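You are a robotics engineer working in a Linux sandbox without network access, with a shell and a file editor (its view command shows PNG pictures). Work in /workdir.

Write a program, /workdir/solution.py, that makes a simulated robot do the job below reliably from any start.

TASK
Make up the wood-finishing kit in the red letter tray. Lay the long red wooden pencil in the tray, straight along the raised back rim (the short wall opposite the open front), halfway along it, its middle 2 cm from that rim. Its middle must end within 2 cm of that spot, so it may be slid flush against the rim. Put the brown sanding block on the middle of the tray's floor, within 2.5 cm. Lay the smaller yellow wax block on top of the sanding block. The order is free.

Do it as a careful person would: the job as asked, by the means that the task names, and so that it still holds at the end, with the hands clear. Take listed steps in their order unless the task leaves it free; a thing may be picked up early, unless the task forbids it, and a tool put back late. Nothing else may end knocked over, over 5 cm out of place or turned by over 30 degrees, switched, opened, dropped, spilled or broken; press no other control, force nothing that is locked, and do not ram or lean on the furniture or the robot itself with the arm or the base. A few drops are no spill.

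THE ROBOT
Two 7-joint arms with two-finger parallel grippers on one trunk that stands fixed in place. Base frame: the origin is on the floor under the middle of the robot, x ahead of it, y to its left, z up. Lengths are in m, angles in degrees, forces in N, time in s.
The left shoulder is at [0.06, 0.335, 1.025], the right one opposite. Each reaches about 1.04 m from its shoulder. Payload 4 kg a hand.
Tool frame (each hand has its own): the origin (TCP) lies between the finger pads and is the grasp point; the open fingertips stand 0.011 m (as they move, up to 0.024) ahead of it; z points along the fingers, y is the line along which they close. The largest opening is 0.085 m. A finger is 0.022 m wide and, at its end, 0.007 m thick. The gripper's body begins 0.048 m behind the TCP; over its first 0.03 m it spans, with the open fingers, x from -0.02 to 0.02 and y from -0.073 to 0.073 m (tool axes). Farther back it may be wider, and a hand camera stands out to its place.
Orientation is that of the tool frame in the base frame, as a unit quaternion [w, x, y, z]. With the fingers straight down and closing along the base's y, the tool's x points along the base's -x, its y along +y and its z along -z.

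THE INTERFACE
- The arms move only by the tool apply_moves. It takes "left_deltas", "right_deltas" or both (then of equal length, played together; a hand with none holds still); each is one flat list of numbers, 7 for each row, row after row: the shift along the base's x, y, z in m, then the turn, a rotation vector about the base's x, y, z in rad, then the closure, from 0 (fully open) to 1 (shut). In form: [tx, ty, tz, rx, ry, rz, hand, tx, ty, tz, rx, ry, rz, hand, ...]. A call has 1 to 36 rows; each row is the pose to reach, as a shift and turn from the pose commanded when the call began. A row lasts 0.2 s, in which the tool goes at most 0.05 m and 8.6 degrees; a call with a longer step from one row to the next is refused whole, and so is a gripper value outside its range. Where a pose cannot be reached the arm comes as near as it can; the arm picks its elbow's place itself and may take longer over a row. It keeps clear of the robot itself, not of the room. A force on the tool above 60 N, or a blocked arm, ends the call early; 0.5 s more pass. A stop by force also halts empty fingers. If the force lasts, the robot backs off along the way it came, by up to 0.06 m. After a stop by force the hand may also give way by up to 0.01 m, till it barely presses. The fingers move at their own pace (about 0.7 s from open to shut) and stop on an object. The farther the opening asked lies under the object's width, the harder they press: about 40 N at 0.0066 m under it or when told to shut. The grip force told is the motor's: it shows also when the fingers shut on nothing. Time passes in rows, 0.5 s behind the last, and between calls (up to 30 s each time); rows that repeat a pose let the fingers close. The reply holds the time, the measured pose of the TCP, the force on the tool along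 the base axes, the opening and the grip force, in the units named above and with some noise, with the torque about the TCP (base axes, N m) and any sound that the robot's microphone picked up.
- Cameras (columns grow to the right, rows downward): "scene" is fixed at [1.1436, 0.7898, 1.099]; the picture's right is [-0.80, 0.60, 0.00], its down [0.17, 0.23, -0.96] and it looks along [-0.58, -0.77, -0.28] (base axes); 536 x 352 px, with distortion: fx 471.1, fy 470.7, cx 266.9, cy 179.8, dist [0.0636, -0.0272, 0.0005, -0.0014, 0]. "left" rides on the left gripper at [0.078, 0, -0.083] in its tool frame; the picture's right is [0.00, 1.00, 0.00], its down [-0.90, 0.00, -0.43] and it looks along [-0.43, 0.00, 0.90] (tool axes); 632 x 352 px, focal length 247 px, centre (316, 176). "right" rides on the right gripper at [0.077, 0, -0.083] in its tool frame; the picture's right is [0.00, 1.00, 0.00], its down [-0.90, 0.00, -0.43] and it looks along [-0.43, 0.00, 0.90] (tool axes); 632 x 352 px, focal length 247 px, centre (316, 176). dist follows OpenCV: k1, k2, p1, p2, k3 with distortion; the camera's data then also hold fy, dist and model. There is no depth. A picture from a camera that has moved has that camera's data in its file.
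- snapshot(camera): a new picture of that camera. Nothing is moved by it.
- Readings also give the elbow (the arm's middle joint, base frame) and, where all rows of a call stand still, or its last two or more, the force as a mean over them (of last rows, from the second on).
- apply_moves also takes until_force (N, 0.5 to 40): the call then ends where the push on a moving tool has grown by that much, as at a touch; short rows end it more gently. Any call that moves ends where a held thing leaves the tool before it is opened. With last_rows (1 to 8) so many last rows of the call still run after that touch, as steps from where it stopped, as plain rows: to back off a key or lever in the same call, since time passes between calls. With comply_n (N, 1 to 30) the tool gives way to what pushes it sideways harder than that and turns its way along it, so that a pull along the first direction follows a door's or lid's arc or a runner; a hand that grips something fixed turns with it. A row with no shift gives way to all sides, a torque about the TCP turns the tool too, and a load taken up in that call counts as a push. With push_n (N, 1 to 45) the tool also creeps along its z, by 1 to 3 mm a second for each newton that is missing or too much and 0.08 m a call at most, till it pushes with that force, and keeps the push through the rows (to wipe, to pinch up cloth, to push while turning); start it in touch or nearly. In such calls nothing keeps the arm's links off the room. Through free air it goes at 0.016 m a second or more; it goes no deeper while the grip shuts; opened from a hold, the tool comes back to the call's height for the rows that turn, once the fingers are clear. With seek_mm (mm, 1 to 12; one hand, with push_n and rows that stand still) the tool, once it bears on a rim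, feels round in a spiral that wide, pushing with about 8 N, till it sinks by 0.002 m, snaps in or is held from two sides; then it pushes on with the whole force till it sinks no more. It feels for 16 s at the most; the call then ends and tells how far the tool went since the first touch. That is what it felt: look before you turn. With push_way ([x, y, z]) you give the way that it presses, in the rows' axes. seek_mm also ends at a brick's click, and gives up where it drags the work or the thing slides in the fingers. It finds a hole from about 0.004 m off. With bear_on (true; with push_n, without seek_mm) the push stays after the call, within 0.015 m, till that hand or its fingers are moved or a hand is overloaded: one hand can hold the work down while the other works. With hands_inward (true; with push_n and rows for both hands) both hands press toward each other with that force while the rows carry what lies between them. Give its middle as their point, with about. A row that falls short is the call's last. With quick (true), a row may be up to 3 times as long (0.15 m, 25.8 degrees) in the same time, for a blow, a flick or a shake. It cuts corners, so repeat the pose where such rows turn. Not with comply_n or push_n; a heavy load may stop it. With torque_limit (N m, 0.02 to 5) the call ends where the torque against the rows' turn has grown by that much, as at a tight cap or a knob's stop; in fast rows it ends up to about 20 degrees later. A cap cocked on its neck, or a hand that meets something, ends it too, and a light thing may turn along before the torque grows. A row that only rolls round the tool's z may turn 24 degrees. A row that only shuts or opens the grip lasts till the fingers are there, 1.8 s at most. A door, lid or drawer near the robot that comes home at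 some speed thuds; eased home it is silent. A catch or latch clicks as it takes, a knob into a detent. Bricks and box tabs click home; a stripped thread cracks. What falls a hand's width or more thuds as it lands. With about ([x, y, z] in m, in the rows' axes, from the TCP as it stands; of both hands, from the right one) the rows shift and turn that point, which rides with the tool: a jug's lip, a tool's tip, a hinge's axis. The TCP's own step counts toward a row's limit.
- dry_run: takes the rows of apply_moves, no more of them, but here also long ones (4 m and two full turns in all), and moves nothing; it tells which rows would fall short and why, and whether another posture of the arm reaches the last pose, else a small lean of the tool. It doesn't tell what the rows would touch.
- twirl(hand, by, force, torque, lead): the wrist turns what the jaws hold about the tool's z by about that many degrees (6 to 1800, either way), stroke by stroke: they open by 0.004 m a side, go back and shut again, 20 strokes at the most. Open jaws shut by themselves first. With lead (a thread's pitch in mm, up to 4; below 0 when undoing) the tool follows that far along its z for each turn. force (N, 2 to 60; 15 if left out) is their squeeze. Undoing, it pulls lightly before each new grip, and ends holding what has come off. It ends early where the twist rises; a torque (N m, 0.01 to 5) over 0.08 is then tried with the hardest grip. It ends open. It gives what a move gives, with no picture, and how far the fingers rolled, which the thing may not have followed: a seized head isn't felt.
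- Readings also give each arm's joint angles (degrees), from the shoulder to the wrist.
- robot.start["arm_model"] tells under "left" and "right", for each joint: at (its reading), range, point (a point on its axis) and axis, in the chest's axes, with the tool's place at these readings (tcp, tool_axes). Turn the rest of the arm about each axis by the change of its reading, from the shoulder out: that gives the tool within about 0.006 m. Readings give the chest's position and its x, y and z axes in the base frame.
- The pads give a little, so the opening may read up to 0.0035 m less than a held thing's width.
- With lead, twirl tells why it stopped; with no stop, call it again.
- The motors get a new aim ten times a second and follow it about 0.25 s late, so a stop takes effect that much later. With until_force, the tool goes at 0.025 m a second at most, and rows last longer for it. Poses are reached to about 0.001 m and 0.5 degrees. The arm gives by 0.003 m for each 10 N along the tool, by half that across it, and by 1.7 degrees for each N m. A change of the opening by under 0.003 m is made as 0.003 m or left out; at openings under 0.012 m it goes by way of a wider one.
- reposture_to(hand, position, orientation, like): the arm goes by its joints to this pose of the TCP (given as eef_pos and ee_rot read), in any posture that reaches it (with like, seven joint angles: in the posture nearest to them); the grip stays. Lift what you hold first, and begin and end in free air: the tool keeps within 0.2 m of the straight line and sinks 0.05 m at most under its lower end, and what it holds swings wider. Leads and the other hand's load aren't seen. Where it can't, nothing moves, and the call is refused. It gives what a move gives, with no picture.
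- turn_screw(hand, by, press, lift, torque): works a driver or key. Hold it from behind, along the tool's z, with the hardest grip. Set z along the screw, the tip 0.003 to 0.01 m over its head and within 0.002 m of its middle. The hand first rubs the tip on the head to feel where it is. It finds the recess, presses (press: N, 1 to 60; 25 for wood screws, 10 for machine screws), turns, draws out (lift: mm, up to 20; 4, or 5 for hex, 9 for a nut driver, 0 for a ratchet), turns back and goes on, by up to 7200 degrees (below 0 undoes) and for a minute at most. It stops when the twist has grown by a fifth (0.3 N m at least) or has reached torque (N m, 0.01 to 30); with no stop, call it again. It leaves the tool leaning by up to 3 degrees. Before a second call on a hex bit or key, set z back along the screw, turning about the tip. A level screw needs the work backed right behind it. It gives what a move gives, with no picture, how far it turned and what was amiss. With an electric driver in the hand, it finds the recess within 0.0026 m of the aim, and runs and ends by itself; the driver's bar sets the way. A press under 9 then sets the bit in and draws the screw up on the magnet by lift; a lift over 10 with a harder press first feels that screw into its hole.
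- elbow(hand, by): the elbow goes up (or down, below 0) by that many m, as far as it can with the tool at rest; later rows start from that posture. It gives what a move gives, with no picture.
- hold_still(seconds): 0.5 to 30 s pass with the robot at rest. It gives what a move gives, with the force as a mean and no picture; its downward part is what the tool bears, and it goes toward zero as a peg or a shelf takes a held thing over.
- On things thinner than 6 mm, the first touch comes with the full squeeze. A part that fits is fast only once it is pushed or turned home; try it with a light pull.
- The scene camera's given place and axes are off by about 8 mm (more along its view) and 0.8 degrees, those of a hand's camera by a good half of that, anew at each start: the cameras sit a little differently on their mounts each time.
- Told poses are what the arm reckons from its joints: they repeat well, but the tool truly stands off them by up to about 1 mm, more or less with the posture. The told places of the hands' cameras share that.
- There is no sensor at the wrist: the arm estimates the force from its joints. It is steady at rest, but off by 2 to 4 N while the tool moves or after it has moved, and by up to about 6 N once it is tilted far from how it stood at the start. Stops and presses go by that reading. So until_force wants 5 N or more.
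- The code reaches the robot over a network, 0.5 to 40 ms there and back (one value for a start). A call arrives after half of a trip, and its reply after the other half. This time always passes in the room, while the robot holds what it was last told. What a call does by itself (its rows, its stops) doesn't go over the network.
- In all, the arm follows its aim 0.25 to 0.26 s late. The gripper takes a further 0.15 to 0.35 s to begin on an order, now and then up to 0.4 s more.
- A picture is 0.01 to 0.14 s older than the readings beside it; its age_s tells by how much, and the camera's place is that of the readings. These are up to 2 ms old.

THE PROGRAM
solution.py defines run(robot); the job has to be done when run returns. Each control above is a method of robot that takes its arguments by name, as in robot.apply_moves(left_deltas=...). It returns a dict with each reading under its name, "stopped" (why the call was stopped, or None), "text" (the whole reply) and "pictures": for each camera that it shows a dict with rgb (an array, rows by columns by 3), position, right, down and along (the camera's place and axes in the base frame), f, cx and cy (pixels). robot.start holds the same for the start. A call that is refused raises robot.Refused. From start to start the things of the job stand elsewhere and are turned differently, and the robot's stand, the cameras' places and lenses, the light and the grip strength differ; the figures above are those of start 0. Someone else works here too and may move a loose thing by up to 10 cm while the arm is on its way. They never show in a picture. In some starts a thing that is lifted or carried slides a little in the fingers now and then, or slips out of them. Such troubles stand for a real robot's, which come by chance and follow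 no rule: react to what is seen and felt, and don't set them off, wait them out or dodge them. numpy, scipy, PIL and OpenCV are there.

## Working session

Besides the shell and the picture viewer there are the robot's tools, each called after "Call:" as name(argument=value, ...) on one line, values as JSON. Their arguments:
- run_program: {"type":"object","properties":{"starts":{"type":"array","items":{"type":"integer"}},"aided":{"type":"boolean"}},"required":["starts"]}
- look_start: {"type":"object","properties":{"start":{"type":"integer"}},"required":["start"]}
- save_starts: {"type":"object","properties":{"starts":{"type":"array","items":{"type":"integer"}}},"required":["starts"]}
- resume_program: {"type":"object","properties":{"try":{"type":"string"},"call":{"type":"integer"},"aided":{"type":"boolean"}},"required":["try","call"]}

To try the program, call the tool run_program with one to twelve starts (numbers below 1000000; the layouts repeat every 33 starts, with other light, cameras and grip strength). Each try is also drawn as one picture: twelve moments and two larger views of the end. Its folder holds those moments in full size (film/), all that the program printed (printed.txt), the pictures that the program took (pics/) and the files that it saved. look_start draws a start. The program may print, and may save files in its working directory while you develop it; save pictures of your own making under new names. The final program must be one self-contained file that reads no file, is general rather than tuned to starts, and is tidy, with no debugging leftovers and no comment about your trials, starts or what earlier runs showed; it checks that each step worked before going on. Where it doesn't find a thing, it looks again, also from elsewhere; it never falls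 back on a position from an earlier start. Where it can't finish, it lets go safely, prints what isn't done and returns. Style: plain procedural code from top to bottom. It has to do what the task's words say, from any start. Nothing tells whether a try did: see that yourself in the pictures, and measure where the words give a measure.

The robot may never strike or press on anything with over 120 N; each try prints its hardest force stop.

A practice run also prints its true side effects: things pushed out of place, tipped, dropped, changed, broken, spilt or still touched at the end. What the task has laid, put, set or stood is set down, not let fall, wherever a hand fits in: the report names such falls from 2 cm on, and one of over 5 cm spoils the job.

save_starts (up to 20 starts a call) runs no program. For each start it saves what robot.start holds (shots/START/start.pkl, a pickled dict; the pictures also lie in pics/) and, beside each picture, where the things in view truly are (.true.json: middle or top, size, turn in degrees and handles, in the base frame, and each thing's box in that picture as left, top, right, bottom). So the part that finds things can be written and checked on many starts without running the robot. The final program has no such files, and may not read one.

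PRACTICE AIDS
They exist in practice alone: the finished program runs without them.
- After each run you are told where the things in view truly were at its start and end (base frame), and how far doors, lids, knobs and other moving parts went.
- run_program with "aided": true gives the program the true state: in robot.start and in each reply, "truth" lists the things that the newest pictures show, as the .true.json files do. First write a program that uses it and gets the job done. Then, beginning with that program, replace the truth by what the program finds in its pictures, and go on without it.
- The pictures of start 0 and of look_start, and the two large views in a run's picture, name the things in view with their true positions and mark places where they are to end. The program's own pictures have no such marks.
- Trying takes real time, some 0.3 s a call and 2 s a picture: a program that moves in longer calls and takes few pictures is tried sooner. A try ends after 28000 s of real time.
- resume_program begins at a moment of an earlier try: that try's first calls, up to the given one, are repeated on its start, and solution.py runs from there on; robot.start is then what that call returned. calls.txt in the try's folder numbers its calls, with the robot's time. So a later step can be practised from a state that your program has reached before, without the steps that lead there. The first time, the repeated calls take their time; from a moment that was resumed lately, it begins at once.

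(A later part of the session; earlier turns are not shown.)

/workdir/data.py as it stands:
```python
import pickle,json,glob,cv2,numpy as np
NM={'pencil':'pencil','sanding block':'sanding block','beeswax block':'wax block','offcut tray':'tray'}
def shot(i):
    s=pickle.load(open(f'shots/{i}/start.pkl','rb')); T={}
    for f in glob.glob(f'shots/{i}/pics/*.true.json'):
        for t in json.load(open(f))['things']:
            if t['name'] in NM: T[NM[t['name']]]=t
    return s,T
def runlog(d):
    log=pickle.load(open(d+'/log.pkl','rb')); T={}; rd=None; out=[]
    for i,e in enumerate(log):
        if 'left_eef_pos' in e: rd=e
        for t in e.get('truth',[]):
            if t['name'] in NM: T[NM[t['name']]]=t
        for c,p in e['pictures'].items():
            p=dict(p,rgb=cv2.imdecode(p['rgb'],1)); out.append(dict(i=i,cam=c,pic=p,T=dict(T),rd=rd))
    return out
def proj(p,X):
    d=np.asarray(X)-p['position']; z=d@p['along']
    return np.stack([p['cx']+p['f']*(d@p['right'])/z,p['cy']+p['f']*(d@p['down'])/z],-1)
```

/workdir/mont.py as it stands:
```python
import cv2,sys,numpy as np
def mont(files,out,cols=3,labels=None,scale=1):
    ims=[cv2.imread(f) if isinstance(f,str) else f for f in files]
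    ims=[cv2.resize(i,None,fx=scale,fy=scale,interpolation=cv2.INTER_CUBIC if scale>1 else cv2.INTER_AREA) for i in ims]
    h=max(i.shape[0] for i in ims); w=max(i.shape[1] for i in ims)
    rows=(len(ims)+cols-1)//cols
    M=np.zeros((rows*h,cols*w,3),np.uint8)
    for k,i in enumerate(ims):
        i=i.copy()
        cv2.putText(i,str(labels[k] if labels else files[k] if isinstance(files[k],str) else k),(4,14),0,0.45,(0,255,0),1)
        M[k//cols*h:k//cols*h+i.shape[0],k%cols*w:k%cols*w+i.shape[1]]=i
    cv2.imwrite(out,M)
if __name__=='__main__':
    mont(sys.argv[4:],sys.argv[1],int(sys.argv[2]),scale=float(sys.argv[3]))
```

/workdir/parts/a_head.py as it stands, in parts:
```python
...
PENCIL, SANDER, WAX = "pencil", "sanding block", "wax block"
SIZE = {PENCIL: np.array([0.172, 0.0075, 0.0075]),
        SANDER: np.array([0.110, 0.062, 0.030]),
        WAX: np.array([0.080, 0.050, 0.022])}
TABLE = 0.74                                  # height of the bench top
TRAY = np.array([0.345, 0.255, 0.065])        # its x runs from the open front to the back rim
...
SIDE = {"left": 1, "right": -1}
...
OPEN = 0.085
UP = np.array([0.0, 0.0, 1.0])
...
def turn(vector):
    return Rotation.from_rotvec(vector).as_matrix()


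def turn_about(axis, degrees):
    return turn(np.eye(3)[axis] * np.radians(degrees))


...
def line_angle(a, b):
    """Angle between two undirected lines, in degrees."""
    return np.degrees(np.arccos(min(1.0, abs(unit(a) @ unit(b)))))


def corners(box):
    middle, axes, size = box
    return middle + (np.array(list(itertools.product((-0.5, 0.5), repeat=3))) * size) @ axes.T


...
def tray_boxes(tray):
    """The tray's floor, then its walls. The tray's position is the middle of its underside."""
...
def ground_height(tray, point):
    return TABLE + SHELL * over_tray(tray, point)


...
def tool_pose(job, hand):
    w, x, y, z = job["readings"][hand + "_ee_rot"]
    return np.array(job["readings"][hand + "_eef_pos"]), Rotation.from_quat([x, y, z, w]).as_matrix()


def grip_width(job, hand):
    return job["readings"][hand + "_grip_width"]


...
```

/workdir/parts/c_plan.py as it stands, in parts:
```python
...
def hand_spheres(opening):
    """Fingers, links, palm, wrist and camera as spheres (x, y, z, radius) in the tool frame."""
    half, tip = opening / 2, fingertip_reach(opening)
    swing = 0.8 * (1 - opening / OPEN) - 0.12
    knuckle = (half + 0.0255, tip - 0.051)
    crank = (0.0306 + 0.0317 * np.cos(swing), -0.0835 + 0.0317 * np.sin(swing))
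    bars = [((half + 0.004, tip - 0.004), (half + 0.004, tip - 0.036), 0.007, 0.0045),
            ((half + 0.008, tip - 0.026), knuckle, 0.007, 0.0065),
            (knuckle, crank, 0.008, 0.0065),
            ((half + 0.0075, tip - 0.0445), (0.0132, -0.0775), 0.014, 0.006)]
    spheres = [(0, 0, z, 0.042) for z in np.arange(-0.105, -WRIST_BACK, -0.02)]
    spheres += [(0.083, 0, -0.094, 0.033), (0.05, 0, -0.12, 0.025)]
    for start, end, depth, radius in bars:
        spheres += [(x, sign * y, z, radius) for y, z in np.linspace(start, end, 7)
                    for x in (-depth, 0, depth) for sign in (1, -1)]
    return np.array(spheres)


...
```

View /workdir/v/a.png

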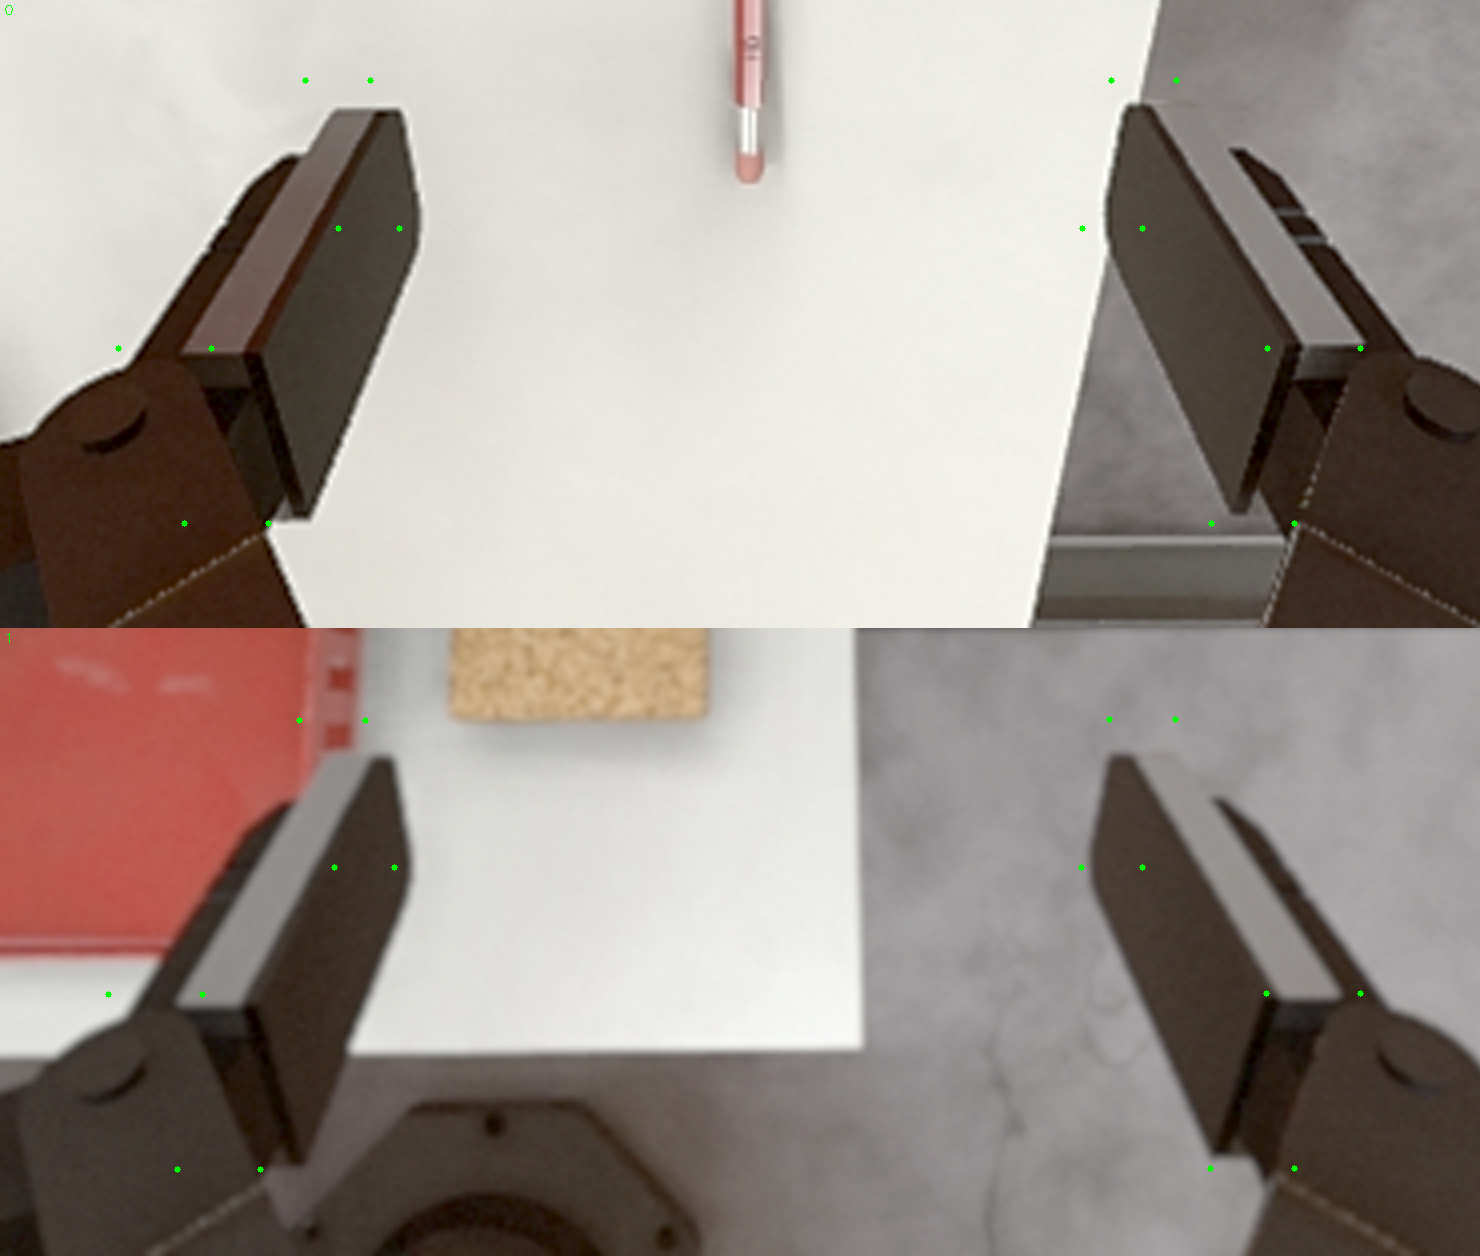

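```bash
cd /workdir && cat > parts/b1_cam.py <<'E'

# ---------------------------------------------------------------- cameras

def project(view, points):
    local = (points - view["position"]) @ view["axes"]
    flat = local[..., :2] / np.maximum(local[..., 2:], 0.01)
    square = np.minimum(np.sum(flat ** 2, axis=-1, keepdims=True), 1.0)
    return flat * (1 + view["dist"][0] * square + view["dist"][1] * square ** 2) * view["focal"] + view["centre"]


def rays(view, pixels):
    flat = (np.asarray(pixels, float) - view["centre"]) / view["focal"]
    square = np.sum(flat ** 2, axis=-1, keepdims=True)
    flat = flat / (1 + view["dist"][0] * square + view["dist"][1] * square ** 2)
    return np.concatenate([flat, np.ones_like(square)], axis=-1) @ view["axes"].T


def on_level(view, pixels, height):
    """Where the pixels' lines of sight meet a level plane."""
    ways = rays(view, pixels)
    return view["position"] + ways * (height - view["position"][2]) / np.minimum(ways[..., 2:], -0.01)


def sample(image, pixels):
    if image.ndim == 3:
        return np.stack([sample(image[..., channel], pixels) for channel in range(image.shape[2])], axis=-1)
    return map_coordinates(image, [pixels[..., 1], pixels[..., 0]], output=float, order=1, mode="nearest")


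def in_picture(view, pixels, margin=2):
    return np.all((pixels > margin) & (pixels < np.array(view["rgb"].shape[1::-1]) - 1 - margin), axis=-1)


def pad_edges():
    """Points just on the dark and just on the light side of the open pads' edges, in the tool frame."""
    edges = [((-0.007, 0.0426, 0.011), (0.007, 0.0426, 0.011), (0, -1, 0)),
             ((-0.011, 0.0426, 0.007), (-0.011, 0.0426, -0.025), (-0.5, -0.9, 0)),
             ((0.011, 0.0437, 0.007), (0.011, 0.0437, -0.025), (0.5, 0.9, 0)),
             ((-0.009, 0.0426, -0.0265), (0.009, 0.0426, -0.0265), (0, -0.7, 0)),
             ((0.011, 0.0445, -0.0265), (0.011, 0.0480, -0.0265), (1, 0, 0))]
    dark, light = [], []
    for (start, end, across), sign in itertools.product(edges, (1, -1)):
        line, step = np.linspace(start, end, 10), 0.0005 * np.array(across)
        dark.append((line - step) * [1, sign, 1])
        light.append((line + step) * [1, sign, 1])
    return np.array([np.concatenate(dark), np.concatenate(light)])


def calibrate(job, hand):
    """Finds how the hand's camera sits on its mount from where it sees the open finger pads."""
    camera = job["cameras"][hand]
    told, edges = camera["told"], pad_edges()
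    shade = np.mean(camera["finger pictures"], axis=0)

    def contrast(image, offsets, twist):
        view = dict(told, axes=told["axes"] @ turn(twist))
        values = sample(image, project(view, edges - offsets[..., None, None, :]))
        return np.tanh(2 * (values[..., 1, :] - values[..., 0, :])).mean(axis=-1)

    grid = np.array(list(itertools.product(np.arange(-0.012, 0.0121, 0.001), repeat=3)))
    rough = grid[np.argmax(contrast(cv2.GaussianBlur(shade, (0, 0), 1.5), grid, np.zeros(3)))]
    sharp = cv2.GaussianBlur(shade, (0, 0), 0.7)
    start = np.r_[rough * 1000, 0, 0, 0]
    best = minimize(lambda x: 0.002 * x[3:] @ x[3:] - contrast(sharp, x[:3] / 1000, x[3:] / 200), start,
                    method="Nelder-Mead", options={"initial_simplex": start + 0.5 * np.eye(7, 6), "xatol": 0.01}).x
    camera["mount"] = (told["position"] + best[:3] / 1000, told["axes"] @ turn(best[3:] / 200))

E
cat parts/a_head.py parts/b1_cam.py > lib.py; cat > caltest.py <<'E'
from lib import *
from data import *
import time
from mont import mont
out=[];ims=[]
for i in range(40):
    s,T=shot(i); job={'readings':s,'cameras':{}}
    for h in SIDE:
        p=s['pictures'][h]; t,R=tool_pose(job,h)
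        A=np.array([p['right'],p['down'],p['along']]).T
        told=dict(position=R.T@(p['position']-t),axes=R.T@A,dist=(0,0),focal=p['f'],centre=np.array([p['cx'],p['cy']])-0.5)
        job['cameras'][h]=c={'told':told,'finger pictures':[np.log(p['rgb'].max(2).astype(np.float32)+10)]}
        t0=time.time(); calibrate(job,h)
        out.append(np.r_[(c['mount'][0]-told['position'])*1000,np.degrees(Rotation.from_matrix(told['axes'].T@c['mount'][1]).as_rotvec())])
        if i<8:
            im=cv2.resize((255*(p['rgb'][...,::-1]/255.)**0.6).astype(np.uint8),None,fx=1,fy=1)
            for u in project(dict(told,position=c['mount'][0],axes=c['mount'][1]),pad_edges().mean(0)): cv2.circle(im,tuple(int(round(a)) for a in u),0,(0,255,0),-1)
            ims.append(im[190:,130:500])
out=np.array(out); print(time.time()-t0); print(np.round(out.mean(0),2),np.round(out.std(0),2),np.round(abs(out).max(0),2)); print(np.round(np.sort(np.linalg.norm(out[:,:3],axis=1)),1))
mont(ims,'v/a.png',4)
E
python3 caltest.py
```

```text
0.47128939628601074
[-0.92  0.08  0.51 -0.09  0.    0.01] [3.92 2.41 5.29 0.1  0.14 0.27] [ 9.23  6.68 12.68  0.33  0.4   0.72]
[ 1.   1.4  1.8  2.3  2.5  2.5  2.9  3.1  3.2  3.2  3.3  3.4  3.4  3.6
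  3.7  3.8  3.8  3.8  3.9  4.   4.   4.   4.   4.2  4.2  4.4  4.5  4.6
  4.6  4.7  4.9  5.1  5.2  5.2  5.3  5.6  5.7  5.8  5.8  5.9  5.9  6.1
  6.1  6.1  6.1  6.2  6.3  6.4  6.6  6.7  7.   7.   7.1  7.3  7.5  7.8
  7.8  8.1  8.4  8.4  8.5  8.6  9.1  9.1  9.1  9.7 10.1 10.2 10.2 10.6
 10.8 10.8 10.8 10.9 11.  11.7 12.2 13.5 13.7 14.7]
```

View /workdir/v/a.png

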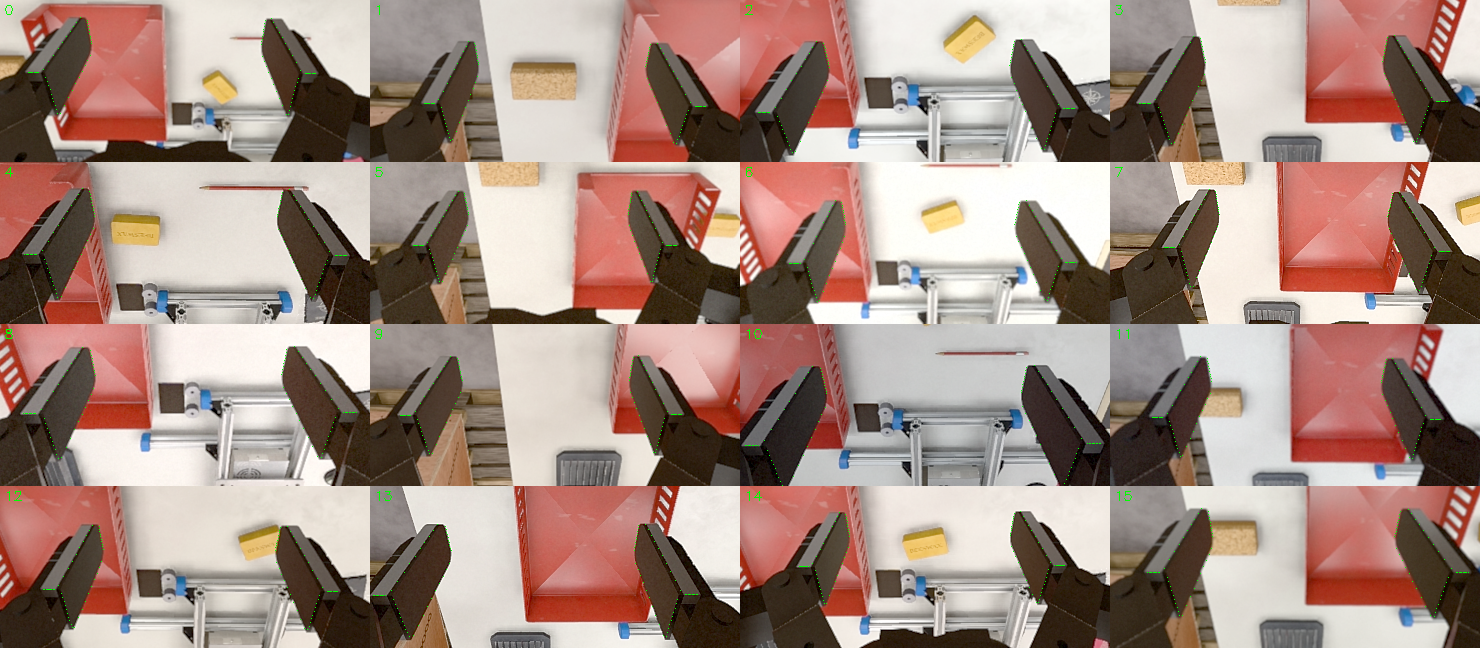

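```bash
cd /workdir && python3 - <<'E'
s=open('parts/b1_cam.py').read()
s=s.replace("""    grid = np.array(list(itertools.product(np.arange(-0.012, 0.0121, 0.001), repeat=3)))
""","""    steps = np.arange(-12, 13) * 0.001
    grid = np.array(list(itertools.product(steps, steps, 2 * steps))) @ told["axes"].T
""")
s+='''
def make_view(job, name, picture):
    """A picture with its colour cast taken out and its camera's place corrected."""
    camera = job["cameras"].setdefault(name, {"finger pictures": [], "casts": []})
    view = {"camera": name, "position": np.array(picture["position"]),
            "axes": np.array([picture["right"], picture["down"], picture["along"]]).T,
            "focal": np.array([picture["f"], picture.get("fy", picture["f"])]),
            "centre": np.array([picture["cx"], picture["cy"]]) - 0.5, "dist": picture.get("dist", (0, 0))}
    rgb = np.asarray(picture["rgb"], np.float32)
    if name in SIDE:
        position, axes = tool_pose(job, name)
        if len(camera["finger pictures"]) < 3 and grip_width(job, name) > OPEN - 0.0007:
            camera["finger pictures"].append(np.log(rgb.max(axis=2) + 10))
            camera["told"] = dict(view, position=(view["position"] - position) @ axes, axes=axes.T @ view["axes"])
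            calibrate(job, name)
        if "error" in camera:
            offset, twist = camera["error"]
            view["position"], view["axes"] = view["position"] + view["axes"] @ offset, view["axes"] @ twist
    smooth = cv2.GaussianBlur(rgb, (0, 0), 0.7)
    whiteness = smooth.min(axis=2) * (smooth.max(axis=2) < 250)
    if len(camera["casts"]) < 3:
        bench = np.median(smooth[whiteness >= np.percentile(whiteness, 92)], axis=0)
        camera["casts"].append(bench / bench.mean())
    view["rgb"] = smooth / np.median(camera["casts"], axis=0).astype(np.float32) / 255
    hue, view["saturation"], view["value"] = cv2.split(cv2.cvtColor(view["rgb"], cv2.COLOR_RGB2HSV))
    view["hue"] = (hue + 180) % 360 - 180
    return view


def look(job, name):
    return make_view(job, name, job["robot"].snapshot(camera=name)["pictures"][name])

'''
s=s.replace("""camera["mount"] = (told["position"] + best[:3] / 1000, told["axes"] @ turn(best[3:] / 200))""","""camera["error"] = (best[:3] / 1000 @ told["axes"], turn(best[3:] / 200))""")
open('parts/b1_cam.py','w').write(s)
E
cat parts/a_head.py parts/b1_cam.py > lib.py; cat >> data.py <<'E'
import os
def tpose(L,t):
    if 'top' in t: return np.array([*t['top'][:2],L.TABLE]),L.turn_about(2,t['yaw']+90)
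    return np.array(t['centre']),L.turn_about(2,t['yaw'])
def views(L,d):
    job={'cameras':{}}; E=runlog(d); cf=d+'/cal.pkl'
    cache=pickle.load(open(cf,'rb')) if os.path.exists(cf) else {}
    real=L.calibrate
    def cal(job,h):
        k=(h,len(job['cameras'][h]['finger pictures']))
        if k not in cache: real(job,h); cache[k]=job['cameras'][h]['error']
        job['cameras'][h]['error']=cache[k]
    L.calibrate=cal
    for e in E:
        job['readings']=e['rd']; e['view']=L.make_view(job,e['cam'],e['pic']); e['P']={n:tpose(L,t) for n,t in e['T'].items()}
    L.calibrate=real; pickle.dump(cache,open(cf,'wb'))
    return E
E
cat > hist.py <<'E'
import lib as L
from lib import *
from data import *
H={n:np.zeros((100,100)) for n in (SANDER,WAX,'tray')}; V={n:[] for n in H}
def poly(v,box):
    m=np.zeros(v['rgb'].shape[:2],np.uint8); cv2.fillConvexPoly(m,cv2.convexHull(np.round(project(v,corners(box))).astype(np.int32)),1); return m
for d in sorted(glob.glob('runs/005_*'))+glob.glob('runs/006_*'):
    for e in views(L,d):
        v=e['view']
        if e['cam']=='scene': continue
        M={n:poly(v,(*e['P'][n],SIZE[n])) for n in (SANDER,WAX)}
        walls=np.max([poly(v,b) for b in tray_boxes(e['P']['tray'])[1:]],0)
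        M['tray']=poly(v,tray_boxes(e['P']['tray'])[0])
        K=np.ones((7,7),np.uint8); dark=cv2.dilate((v['value']<0.2).astype(np.uint8),K)>0
        for n in H:
            m=(cv2.erode(M[n],K)>0)&~dark&~(cv2.dilate(walls,K)>0)
            if n!=WAX: m&=~(cv2.dilate(M[WAX],K)>0)
            if n=='tray': m&=~(cv2.dilate(M[SANDER],K)>0)
            if m.sum()>100:
                H[n]+=np.histogram2d(v['saturation'][m],v['hue'][m],[100,100],[[0,1],[-30,70]])[0]/m.sum()
                V[n].append([np.median(v[k][m]) for k in ('hue','saturation','value')])
im=np.stack([np.log1p(H[n]*30)/np.log1p(H[n].max()*30)*255 for n in (SANDER,WAX,'tray')],-1).astype(np.uint8)
im=cv2.resize(im,None,fx=7,fy=5,interpolation=cv2.INTER_NEAREST)
for k in range(10):
    cv2.line(im,(k*70,0),(k*70,500),(70,70,70)); cv2.line(im,(0,k*50),(700,k*50),(70,70,70)); cv2.putText(im,str(k*10-30),(k*70,12),0,.4,(255,255,255)); cv2.putText(im,str(k/10),(0,k*50),0,.4,(255,255,255))
cv2.imwrite('v/a.png',im)
for n in V: print(n,np.round(np.percentile(V[n],[1,10,50,90,99],axis=0).T,2).tolist())
E
python3 hist.py
```

```text
sanding block [[28.39, 31.18, 32.04, 33.23, 34.32], [0.47, 0.49, 0.53, 0.73, 0.86], [0.34, 0.41, 0.67, 0.8, 0.87]]
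wax block [[3.92, 39.24, 40.25, 41.74, 42.61], [0.12, 0.67, 0.75, 0.83, 0.88], [0.42, 0.59, 0.79, 0.91, 0.99]]
tray [[0.65, 2.23, 4.0, 5.14, 5.58], [0.49, 0.65, 0.76, 0.81, 0.83], [0.48, 0.53, 0.61, 0.71, 0.86]]
```

View /workdir/v/a.png

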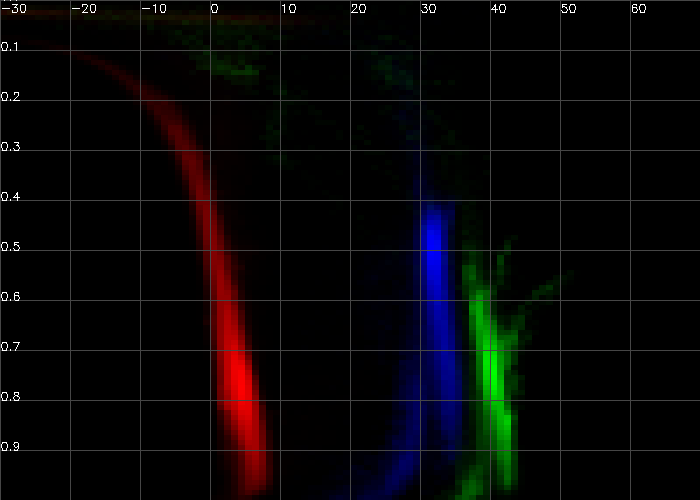

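```bash
cd /workdir && cat > parts/b2_fit.py <<'E'

# ---------------------------------------------------------------- finding the tray and the blocks

def disc(size):
    size = int(size) // 2 * 2 + 1
    return cv2.getStructuringElement(cv2.MORPH_ELLIPSE, (size, size))


def colour_mask(view, name):
    """The pixels that have the colour of the tray or of a block."""
    hue, saturation, value = view["hue"], view["saturation"], view["value"]
    if name == "tray":
        mask = (hue > -14) & (hue < 14) & (saturation > 0.25) & (saturation * value > 0.13)
    else:
        mask = (hue > 18) & (hue < 62) & (saturation > 0.3) & (saturation * value > 0.11)
        weight = mask.astype(np.float32)
        waxy = weight * np.clip(hue - np.interp(saturation, (0.4, 0.5, 0.85, 0.95), (42, 35.5, 37.5, 34)), -4, 4)
        mask &= (cv2.GaussianBlur(waxy, (0, 0), 1.5) > 0) == (name == WAX)
    mask = cv2.morphologyEx(mask.astype(np.uint8), cv2.MORPH_CLOSE, disc(3))
    return cv2.morphologyEx(mask, cv2.MORPH_OPEN, disc(3 if name == "tray" else 5))


def patches(mask):
    contours = cv2.findContours(mask, cv2.RETR_EXTERNAL, cv2.CHAIN_APPROX_NONE)[0]
    return [contour[:, 0].astype(np.float32) for contour in contours if cv2.contourArea(contour) > 80]


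def silhouette(view, boxes, grow=0):
    mask = np.zeros(view["hue"].shape, np.uint8)
    for box in boxes:
        hull = cv2.convexHull(np.round(project(view, corners(box))).astype(np.int32))
        cv2.fillConvexPoly(mask, hull, 1)
    return cv2.dilate(mask, disc(2 * grow + 1)) > 0


def hidden(view, points, boxes):
    """Which of the points lie behind one of the boxes."""
    result = np.zeros(points.shape[:-1], bool)
    for middle, axes, size in boxes:
        eye, ways = (view["position"] - middle) @ axes, (points - view["position"]) @ axes + 1e-12
        ends = np.array([(-size / 2 - eye) / ways, (size / 2 - eye) / ways])
        enter, leave = ends.min(axis=0).max(axis=-1), ends.max(axis=0).min(axis=-1)
        result |= (enter < leave) & (enter < 1) & (leave > 0)
    return result


def outline(view, patch, count, height=TABLE, screens=(), covers=()):
    """Edge points of a patch, and which are its own rather than the edge of something in front of it."""
    pick = np.linspace(0, len(patch) - 1, count).astype(int)
    tangent = (np.roll(patch, -3, axis=0) - np.roll(patch, 3, axis=0))[pick]
    outward = tangent[:, ::-1] * [-1, 1] / (np.linalg.norm(tangent, axis=1, keepdims=True) + 1e-6)
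    steps = np.arange(-3.0, 3.6, 0.5)
    across = sample(view["rgb"], patch[pick, None] + steps[:, None] * outward[:, None])
    change = np.linalg.norm(across[:, 2:] - across[:, :-2], axis=2) ** 6 + 1e-20
    points = patch[pick] + outward * (change @ steps[1:-1] / change.sum(axis=1))[:, None]
    beyond = points + 3 * outward
    own = in_picture(view, beyond) & (sample(view["value"], beyond) > 0.22)
    own &= ~hidden(view, on_level(view, beyond, height), screens)
    for mask in (view["fingers"], *covers):
        own &= sample(mask, beyond) < 0.3
    return {"view": view, "points": points, "own": own}


def outline_errors(outlines, boxes):
    """How far, in mm, each edge point lies outside the boxes' silhouette."""
    errors = []
    for edge in outlines:
        view, distances = edge["view"], []
        for box in boxes:
            pixels = project(view, corners(box))
            hull = pixels[cv2.convexHull(pixels.astype(np.float32), returnPoints=False)[:, 0]]
            sides = np.roll(hull, -1, axis=0) - hull
            normals = sides[:, ::-1] * [1, -1] / np.linalg.norm(sides, axis=1, keepdims=True)
            distances.append((edge["points"] @ normals.T - np.sum(hull * normals, axis=1)).max(axis=1))
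        error = np.min(distances, axis=0)
        depth = max((boxes[0][0] - view["position"]) @ view["axes"][:, 2], 0.1)
        errors.append(np.where(edge["own"], error, np.maximum(error, 0)) * 1000 * depth / view["focal"][0])
    return np.concatenate(errors)


def fit_outlines(outlines, pose, boxes_at, shifts, pivots):
    """Shifts and turns a pose in the given directions till it suits the outlines. Returns misfit (mm) and pose."""
    def pose_at(x):
        return pose[0] + x[:len(shifts)] @ shifts / 1000, turn(x[len(shifts):] @ pivots / 50) @ pose[1]

    x = np.zeros(len(shifts) + len(pivots))
    for scale in (6.0, 1.5):
        result = least_squares(lambda x: outline_errors(outlines, boxes_at(pose_at(x))), x, loss="cauchy",
                               f_scale=scale, x_scale=5.0, max_nfev=20, ftol=1e-3)
        x = result.x
    own = sum(edge["own"].sum() for edge in outlines)
    return np.minimum(np.abs(result.fun), 10).sum() / max(own, 1), pose_at(x)


def within_reach(point):
    return 0.3 < point[0] < 1.0 and abs(point[1]) < 0.7


def footprint(view, patch, height):
    """Middle, area and long direction of a patch taken as lying level."""
    points = on_level(view, patch, height)[:, :2].astype(np.float32)
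    middle, sides, angle = cv2.minAreaRect(points)
    return np.array([*middle, height]), cv2.contourArea(points), angle + 90 * (sides[1] > sides[0])


def find_tray(views):
    """The tray's pose, or None. Its open front shows as a notch in its outline."""
    outlines, starts = [], []
    for view in views:
        mask = cv2.morphologyEx(colour_mask(view, "tray"), cv2.MORPH_CLOSE, disc(5))
        cv2.fillPoly(mask, [patch.astype(np.int32) for patch in patches(mask)], 1)
        found = [(patch, *footprint(view, patch, TABLE + TRAY[2] / 2))
                 for patch in patches(cv2.morphologyEx(mask, cv2.MORPH_OPEN, disc(9)))]
        found = [item for item in found if within_reach(item[1]) and 0.03 < item[2] < 0.3]
        if found:
            patch, middle, area, angle = max(found, key=lambda item: item[2])
            outlines.append(outline(view, patch, 160, covers=[colour_mask(view, name) for name in (SANDER, WAX)]))
            starts += [(np.array([*middle[:2], TABLE]), turn_about(2, angle + spin)) for spin in (0, 90, 180, 270)]
    if not outlines:
        return None
    fits = [fit_outlines(outlines, pose, tray_boxes, np.eye(3)[:2], UP[None]) for pose in starts]
    position, axes = min(fits, key=lambda fit: fit[0])[1]
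    fits.append(fit_outlines(outlines, (position, turn_about(2, 180) @ axes), tray_boxes, np.eye(3)[:2], UP[None]))
    misfit, pose = min(fits, key=lambda fit: fit[0])
    DBG.append(('tray',misfit,fits[-1][0]))
    return pose if misfit < 3.5 else None


def block_boxes(name):
    """The box that stands for a block's outline; its rounded edges make it look a little smaller."""
    return lambda pose: [(*pose, SIZE[name] - 0.0012)]


def block_outline(job, name, view, patch, height):
    covers = [colour_mask(view, WAX)] if name == SANDER else []
    return outline(view, patch, 70, height, tray_boxes(job["tray"])[1:], covers)


def outlines_near(job, name, views, pose):
    """In each view, the outline of the block-coloured patch that lies about this pose."""
    outlines = []
    for view in views:
        near = silhouette(view, [(*pose, SIZE[name] + 0.03)]).astype(np.uint8)
        found = [patch for patch in patches(colour_mask(view, name)) if sample(near, patch).mean() > 0.3]
        if found:
            edge = block_outline(job, name, view, max(found, key=cv2.contourArea), pose[0][2] - SIZE[name][2] / 2)
            if edge["own"].mean() > 0.25:
                outlines.append(edge)
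    return outlines


def resting_poses(job, name, view, patch):
    """Level poses that a patch may show: flat, on edge or on end, or flat on the other block."""
    middle, _, angle = footprint(view, patch, TABLE + SIZE[name][2] / 2)
    ground = ground_height(job["tray"], middle)
    faces = [(np.eye(3), ground), (turn_about(0, 90), ground), (turn_about(1, 90), ground)]
    if name == WAX and job["things"][SANDER] is not None:
        below = job["things"][SANDER][0]
        if np.linalg.norm(below - middle) < 0.09:
            faces.insert(0, (np.eye(3), below[2] + SIZE[SANDER][2] / 2))
    for (axes, base), spin in itertools.product(faces, (0, 90)):
        yield footprint(view, patch, base + np.abs(axes[2]) @ SIZE[name] / 2)[0], turn_about(2, angle + spin) @ axes


def face_up(pose):
    return pose if pose[1][2, 2] >= 0 else (pose[0], pose[1] @ turn_about(0, 180))


def fit_block(job, name, views, view, patch):
    """Misfit and pose of the block that a patch shows. It is taken as tilted only if no level pose suits."""
    boxes_at, best = block_boxes(name), (np.inf, None)
    for start in resting_poses(job, name, view, patch):
        outlines = outlines_near(job, name, views, start)
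        if outlines:
            misfit, pose = fit_outlines(outlines, start, boxes_at, np.eye(3)[:2], UP[None])
            best = min(best, (misfit + 0.3 * (start[1][2, 2] < 0.5), pose), key=lambda fit: fit[0])
        if best[0] < 0.6:
            return best
    outlines = outlines_near(job, name, views, best[1]) if 0.9 < best[0] < 8 else []
    if len(outlines) > 1:
        middle, _, angle = footprint(view, patch, TABLE + 0.035)
        for axis, degrees in itertools.product((0, 1), (30, -30)):
            start = (middle, turn_about(2, angle) @ turn_about(axis, degrees))
            misfit, pose = fit_outlines(outlines, start, boxes_at, np.eye(3), np.eye(3))
            if corners((*pose, SIZE[name]))[:, 2].min() > TABLE - 0.008 and abs(pose[1][2, 2]) < 0.997:
                best = min(best, (1.4 * misfit + 0.2, face_up(pose)), key=lambda fit: fit[0])
    return best


def find_block(job, name, views):
    """A block's pose, or None."""
    found = []
    for view in views:
        for patch in patches(colour_mask(view, name)):
            middle, area, _ = footprint(view, patch, TABLE + SIZE[name][2])
            share = area / SIZE[name][:2].prod()
            if within_reach(middle) and 0.3 < share < 3.5:
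                found.append((abs(np.log(share / 1.1)), view, patch))
    best = (np.inf, None)
    for _, view, patch in sorted(found, key=lambda item: item[0])[:5]:
        best = min(best, fit_block(job, name, views, view, patch), key=lambda fit: fit[0])
        if best[0] < 1.3:
            break
    DBG.append((name,best[0]))
    return best[1] if best[0] < 2.8 else None

E
python3 - <<'E'
s=open('/workdir/parts/b1_cam.py').read()
s=s.replace('''    rgb = np.asarray(picture["rgb"], np.float32)
''','''    rgb = np.asarray(picture["rgb"], np.float32)
    view["fingers"] = np.zeros(rgb.shape[:2], np.uint8)
''').replace('''view["axes"] @ twist
''','''view["axes"] @ twist
        spheres = hand_spheres(grip_width(job, name))
        points = position + spheres[:, :3] @ axes.T
        depths = (points - view["position"]) @ view["axes"][:, 2]
        for pixel, depth, radius in zip(project(view, points), depths, spheres[:, 3]):
            if radius < 0.01 and depth > 0.03:
                cv2.circle(view["fingers"], np.round(pixel).astype(int), int(view["focal"][0] * radius / depth) + 3, 1, -1)
''')
open('/workdir/parts/b1_cam.py','w').write(s)
E
cat > mk.sh <<'E'
cd /workdir; (cat parts/a_head.py parts/b?_*.py parts/c_plan.py; echo "DBG=[]") > lib.py
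E
sh mk.sh; cat > ptest.py <<'E'
import lib as L, time, sys
from lib import *
from data import *
for d in sys.argv[1:]:
    E=views(L,d); print(d)
    for a,b in zip(E,E[1:]):
        if a['cam']=='left' and b['cam']=='right' and b['i']==a['i']+1 and min(a['rd']['left_eef_pos'][2],a['rd']['right_eef_pos'][2])>1.0:
            V=[a['view'],b['view']]; t=time.time(); DBG.clear()
            job={'things':{SANDER:None}}; job['tray']=find_tray(V); s=f"{a['i']:3d}"
            for n in ('tray',SANDER,WAX):
                p=job['tray'] if n=='tray' else find_block(job,n,V); job['things'][n]=p; q=b['P'][n]
                s+=f" | {n[0]} "+(f"{np.round((p[0]-q[0])*1000,1)} {line_angle(p[1][:,0],q[1][:,0]):.1f} t{line_angle(p[1][:,2],UP):.0f}"+('FLIP' if n=='tray' and p[1][:,0]@q[1][:,0]<0 else '') if p else 'NONE')+f" m{np.round(DBG[-1][1:],1)}"
            print(s,f'{time.time()-t:.1f}s')
E
python3 ptest.py runs/005_*
```

```text
runs/005_start1Traceback (most recent call last):
  File "/workdir/ptest.py", line 11, in <module>
    p=job['tray'] if n=='tray' else find_block(job,n,V); job['things'][n]=p; q=b['P'][n]
                                    ~~~~~~~~~~^^^^^^^^^
  File "/workdir/lib.py", line 457, in find_block
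    best = min(best, fit_block(job, name, views, view, patch), key=lambda fit: fit[0])
                     ~~~~~~~~~^^^^^^^^^^^^^^^^^^^^^^^^^^^^^^^
  File "/workdir/lib.py", line 428, in fit_block
    for start in resting_poses(job, name, view, patch):
                 ~~~~~~~~~~~~~^^^^^^^^^^^^^^^^^^^^^^^^
  File "/workdir/lib.py", line 411, in resting_poses
    ground = ground_height(job["tray"], middle)
  File "/workdir/lib.py", line 80, in ground_height
    return TABLE + SHELL * over_tray(tray, point)
                           ~~~~~~~~~^^^^^^^^^^^^^
  File "/workdir/lib.py", line 76, in over_tray
    return np.all(np.abs(((points - tray[0]) @ tray[1])[..., :2]) < TRAY[:2] / 2 + margin, axis=-1)
                                    ~~~~^^^
TypeError: 'NoneType' object is not subscriptable
```

```bash
cd /workdir && cat > show.py <<'E'
import lib as L, sys
from lib import *
from data import *
from mont import mont
def draw(v,boxes=(),outs=(),k=1.5,cols=None):
    im=cv2.resize(np.clip(v['rgb'][...,::-1]*255,0,255).astype(np.uint8),None,fx=k,fy=k,interpolation=cv2.INTER_CUBIC)
    for j,b in enumerate(boxes):
        cv2.polylines(im,[cv2.convexHull(np.round((project(v,corners(b))+.5)*k-.5).astype(np.int32))],True,cols[j] if cols else (255,255,0),1)
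    for o in outs:
        if o['view'] is v:
            for p,w in zip(o['points'],o['own']): cv2.circle(im,np.round((p+.5)*k-.5).astype(int),1,(0,255,0) if w else (255,0,255),-1)
    return im
E
python3 - <<'E'
from show import *
E=views(L,'runs/005_start1'); V=[e['view'] for e in E if e['i'] in (5,6)]
O=[]; o=L.outline
def rec(*a,**k): O.append(o(*a,**k)); return O[-1]
L.outline=rec
print(find_tray(V),DBG); B=tray_boxes(E[4]['P']['tray'])
print(np.round(outline_errors(O[:1],B))[::4])
ims=[draw(v,B,O,1.25) for v in V]
for im,v in zip(ims,V): im[cv2.resize(v['fingers'],im.shape[1::-1])>0,0]=150
mont(ims,'v/a.png',2)
E
```

```text
None [('tray', np.float64(3.5784533063926967), np.float64(5.233266183174607))]
[-5. -7. -5. -5. -5. -5. -5. -5.  0.  0.  0.  0.  0.  0.  0.  0.  1.  0.
 -1. -0. -6. -7.  0.  0. -6. -5. -6. -5. -5. -5. -5. -6. -6. -6. -5. -5.
 -5. -5. -5. -5.]
```

View /workdir/v/a.png

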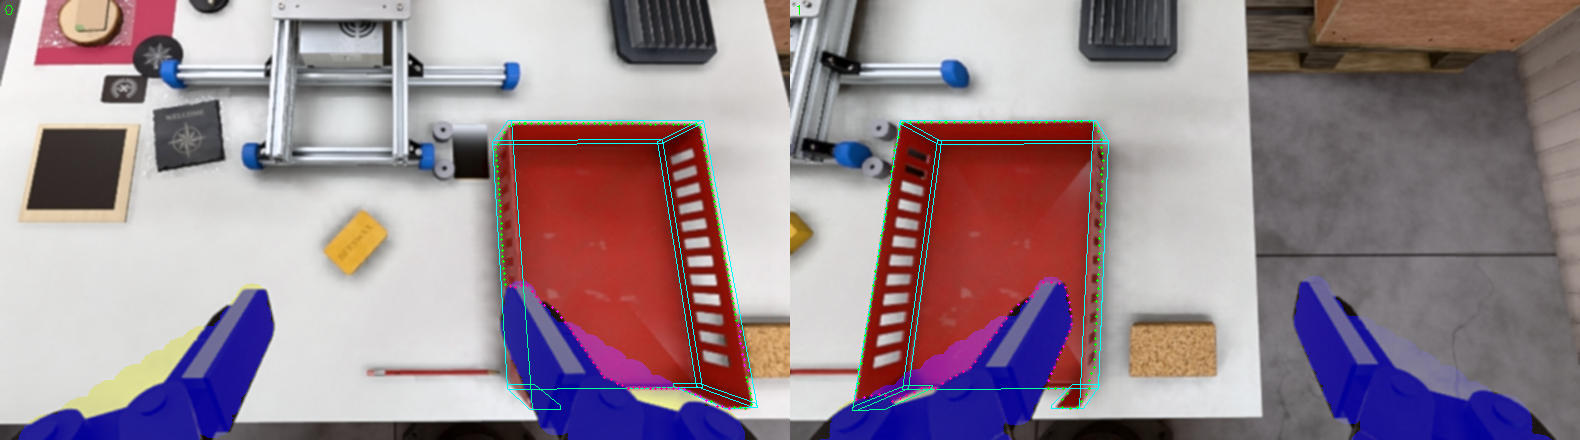

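```bash
cd /workdir && python3 - <<'E'
s=open('parts/c_plan.py').read()
s=s.replace("""            ((half + 0.008, tip - 0.026), knuckle, 0.007, 0.0065),
""","""            ((half + 0.007, tip - 0.01), (half + 0.008, tip - 0.04), 0.003, 0.005),
            ((half + 0.008, tip - 0.045), knuckle, 0.007, 0.0065),
""")
open('parts/c_plan.py','w').write(s)
E
sh mk.sh; python3 - <<'E'
from show import *
O=[]; o=L.outline
def rec(*a,**k): O.append(o(*a,**k)); return O[-1]
L.outline=rec; f=L.fit_outlines; L.fit_outlines=lambda o,p,*a:(9,p)
D=[];B={SANDER:[],WAX:[]}
for d in sorted(glob.glob('runs/005_*')):
    for e in views(L,d):
        if e['cam']=='scene': continue
        if min(e['rd']['left_eef_pos'][2],e['rd']['right_eef_pos'][2])>0.97:
            O.clear(); find_tray([e['view']])
            if O: D.append((O[0],e['P']['tray']))
        if e['rd'][e['cam']+'_finger_force']<1:
          for n in B:
            if e['cam']==('left' if n==WAX else 'right'): B[n]+=[(o_,e['P'][n]) for o_ in outlines_near({'tray':e['P']['tray']},n,[e['view']],e['P'][n])]
def res(x):
    L.TRAY=x[:3]/1000; L.STUB=x[3]/1000
    return np.concatenate([outline_errors([o],tray_boxes(p)) for o,p in D])
r=least_squares(res,[335,245,63,30.],loss='cauchy',f_scale=2); print(r.x,np.abs(r.fun).clip(0,10).mean())
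for n in B:
    r=least_squares(lambda x:np.concatenate([outline_errors([o],[(p[0]+UP*x[3]/1000,p[1],x[:3]/1000)]) for o,p in B[n]]),[*SIZE[n]*1000,0],loss='cauchy',f_scale=1); print(n,r.x,np.abs(r.fun).clip(0,10).mean())
# pencil profile
E=views(L,'runs/005_start23'); ims=[]
for e in E:
    if e['i'] in (5,8,23,25,26):
        p,R=e['P'][PENCIL]; a,b=np.meshgrid(np.arange(-100,100,.2)/1000,np.arange(-15,15,.2)/1000)
        im=(sample(e['view']['rgb'],project(e['view'],p+a[...,None]*R[:,0]+b[...,None]*R[:,1]))[...,::-1]*255).clip(0,255).astype(np.uint8).copy()
        im[-8:,::50]=(0,255,0); ims.append(im)
E=views(L,'runs/005_start28')
for e in E:
    if e['i'] in (5,25,26):
        p,R=e['P'][PENCIL]; a,b=np.meshgrid(np.arange(-100,100,.2)/1000,np.arange(-15,15,.2)/1000)
        im=(sample(e['view']['rgb'],project(e['view'],p+a[...,None]*R[:,0]+b[...,None]*R[:,1]))[...,::-1]*255).clip(0,255).astype(np.uint8).copy()
        im[-8:,::50]=(0,255,0); ims.append(im)
mont(ims,'v/a.png',2,scale=0.8)
E
```

```text
[337.93364048 244.06501387  67.56961101  28.92323306] 1.8627034237452753
sanding block [108.21769951  60.37471702  26.88652913   0.50963611] 1.0735720230839434
wax block [78.00569079 48.27730572 19.96003827  1.34093954] 1.1248823973521271
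```

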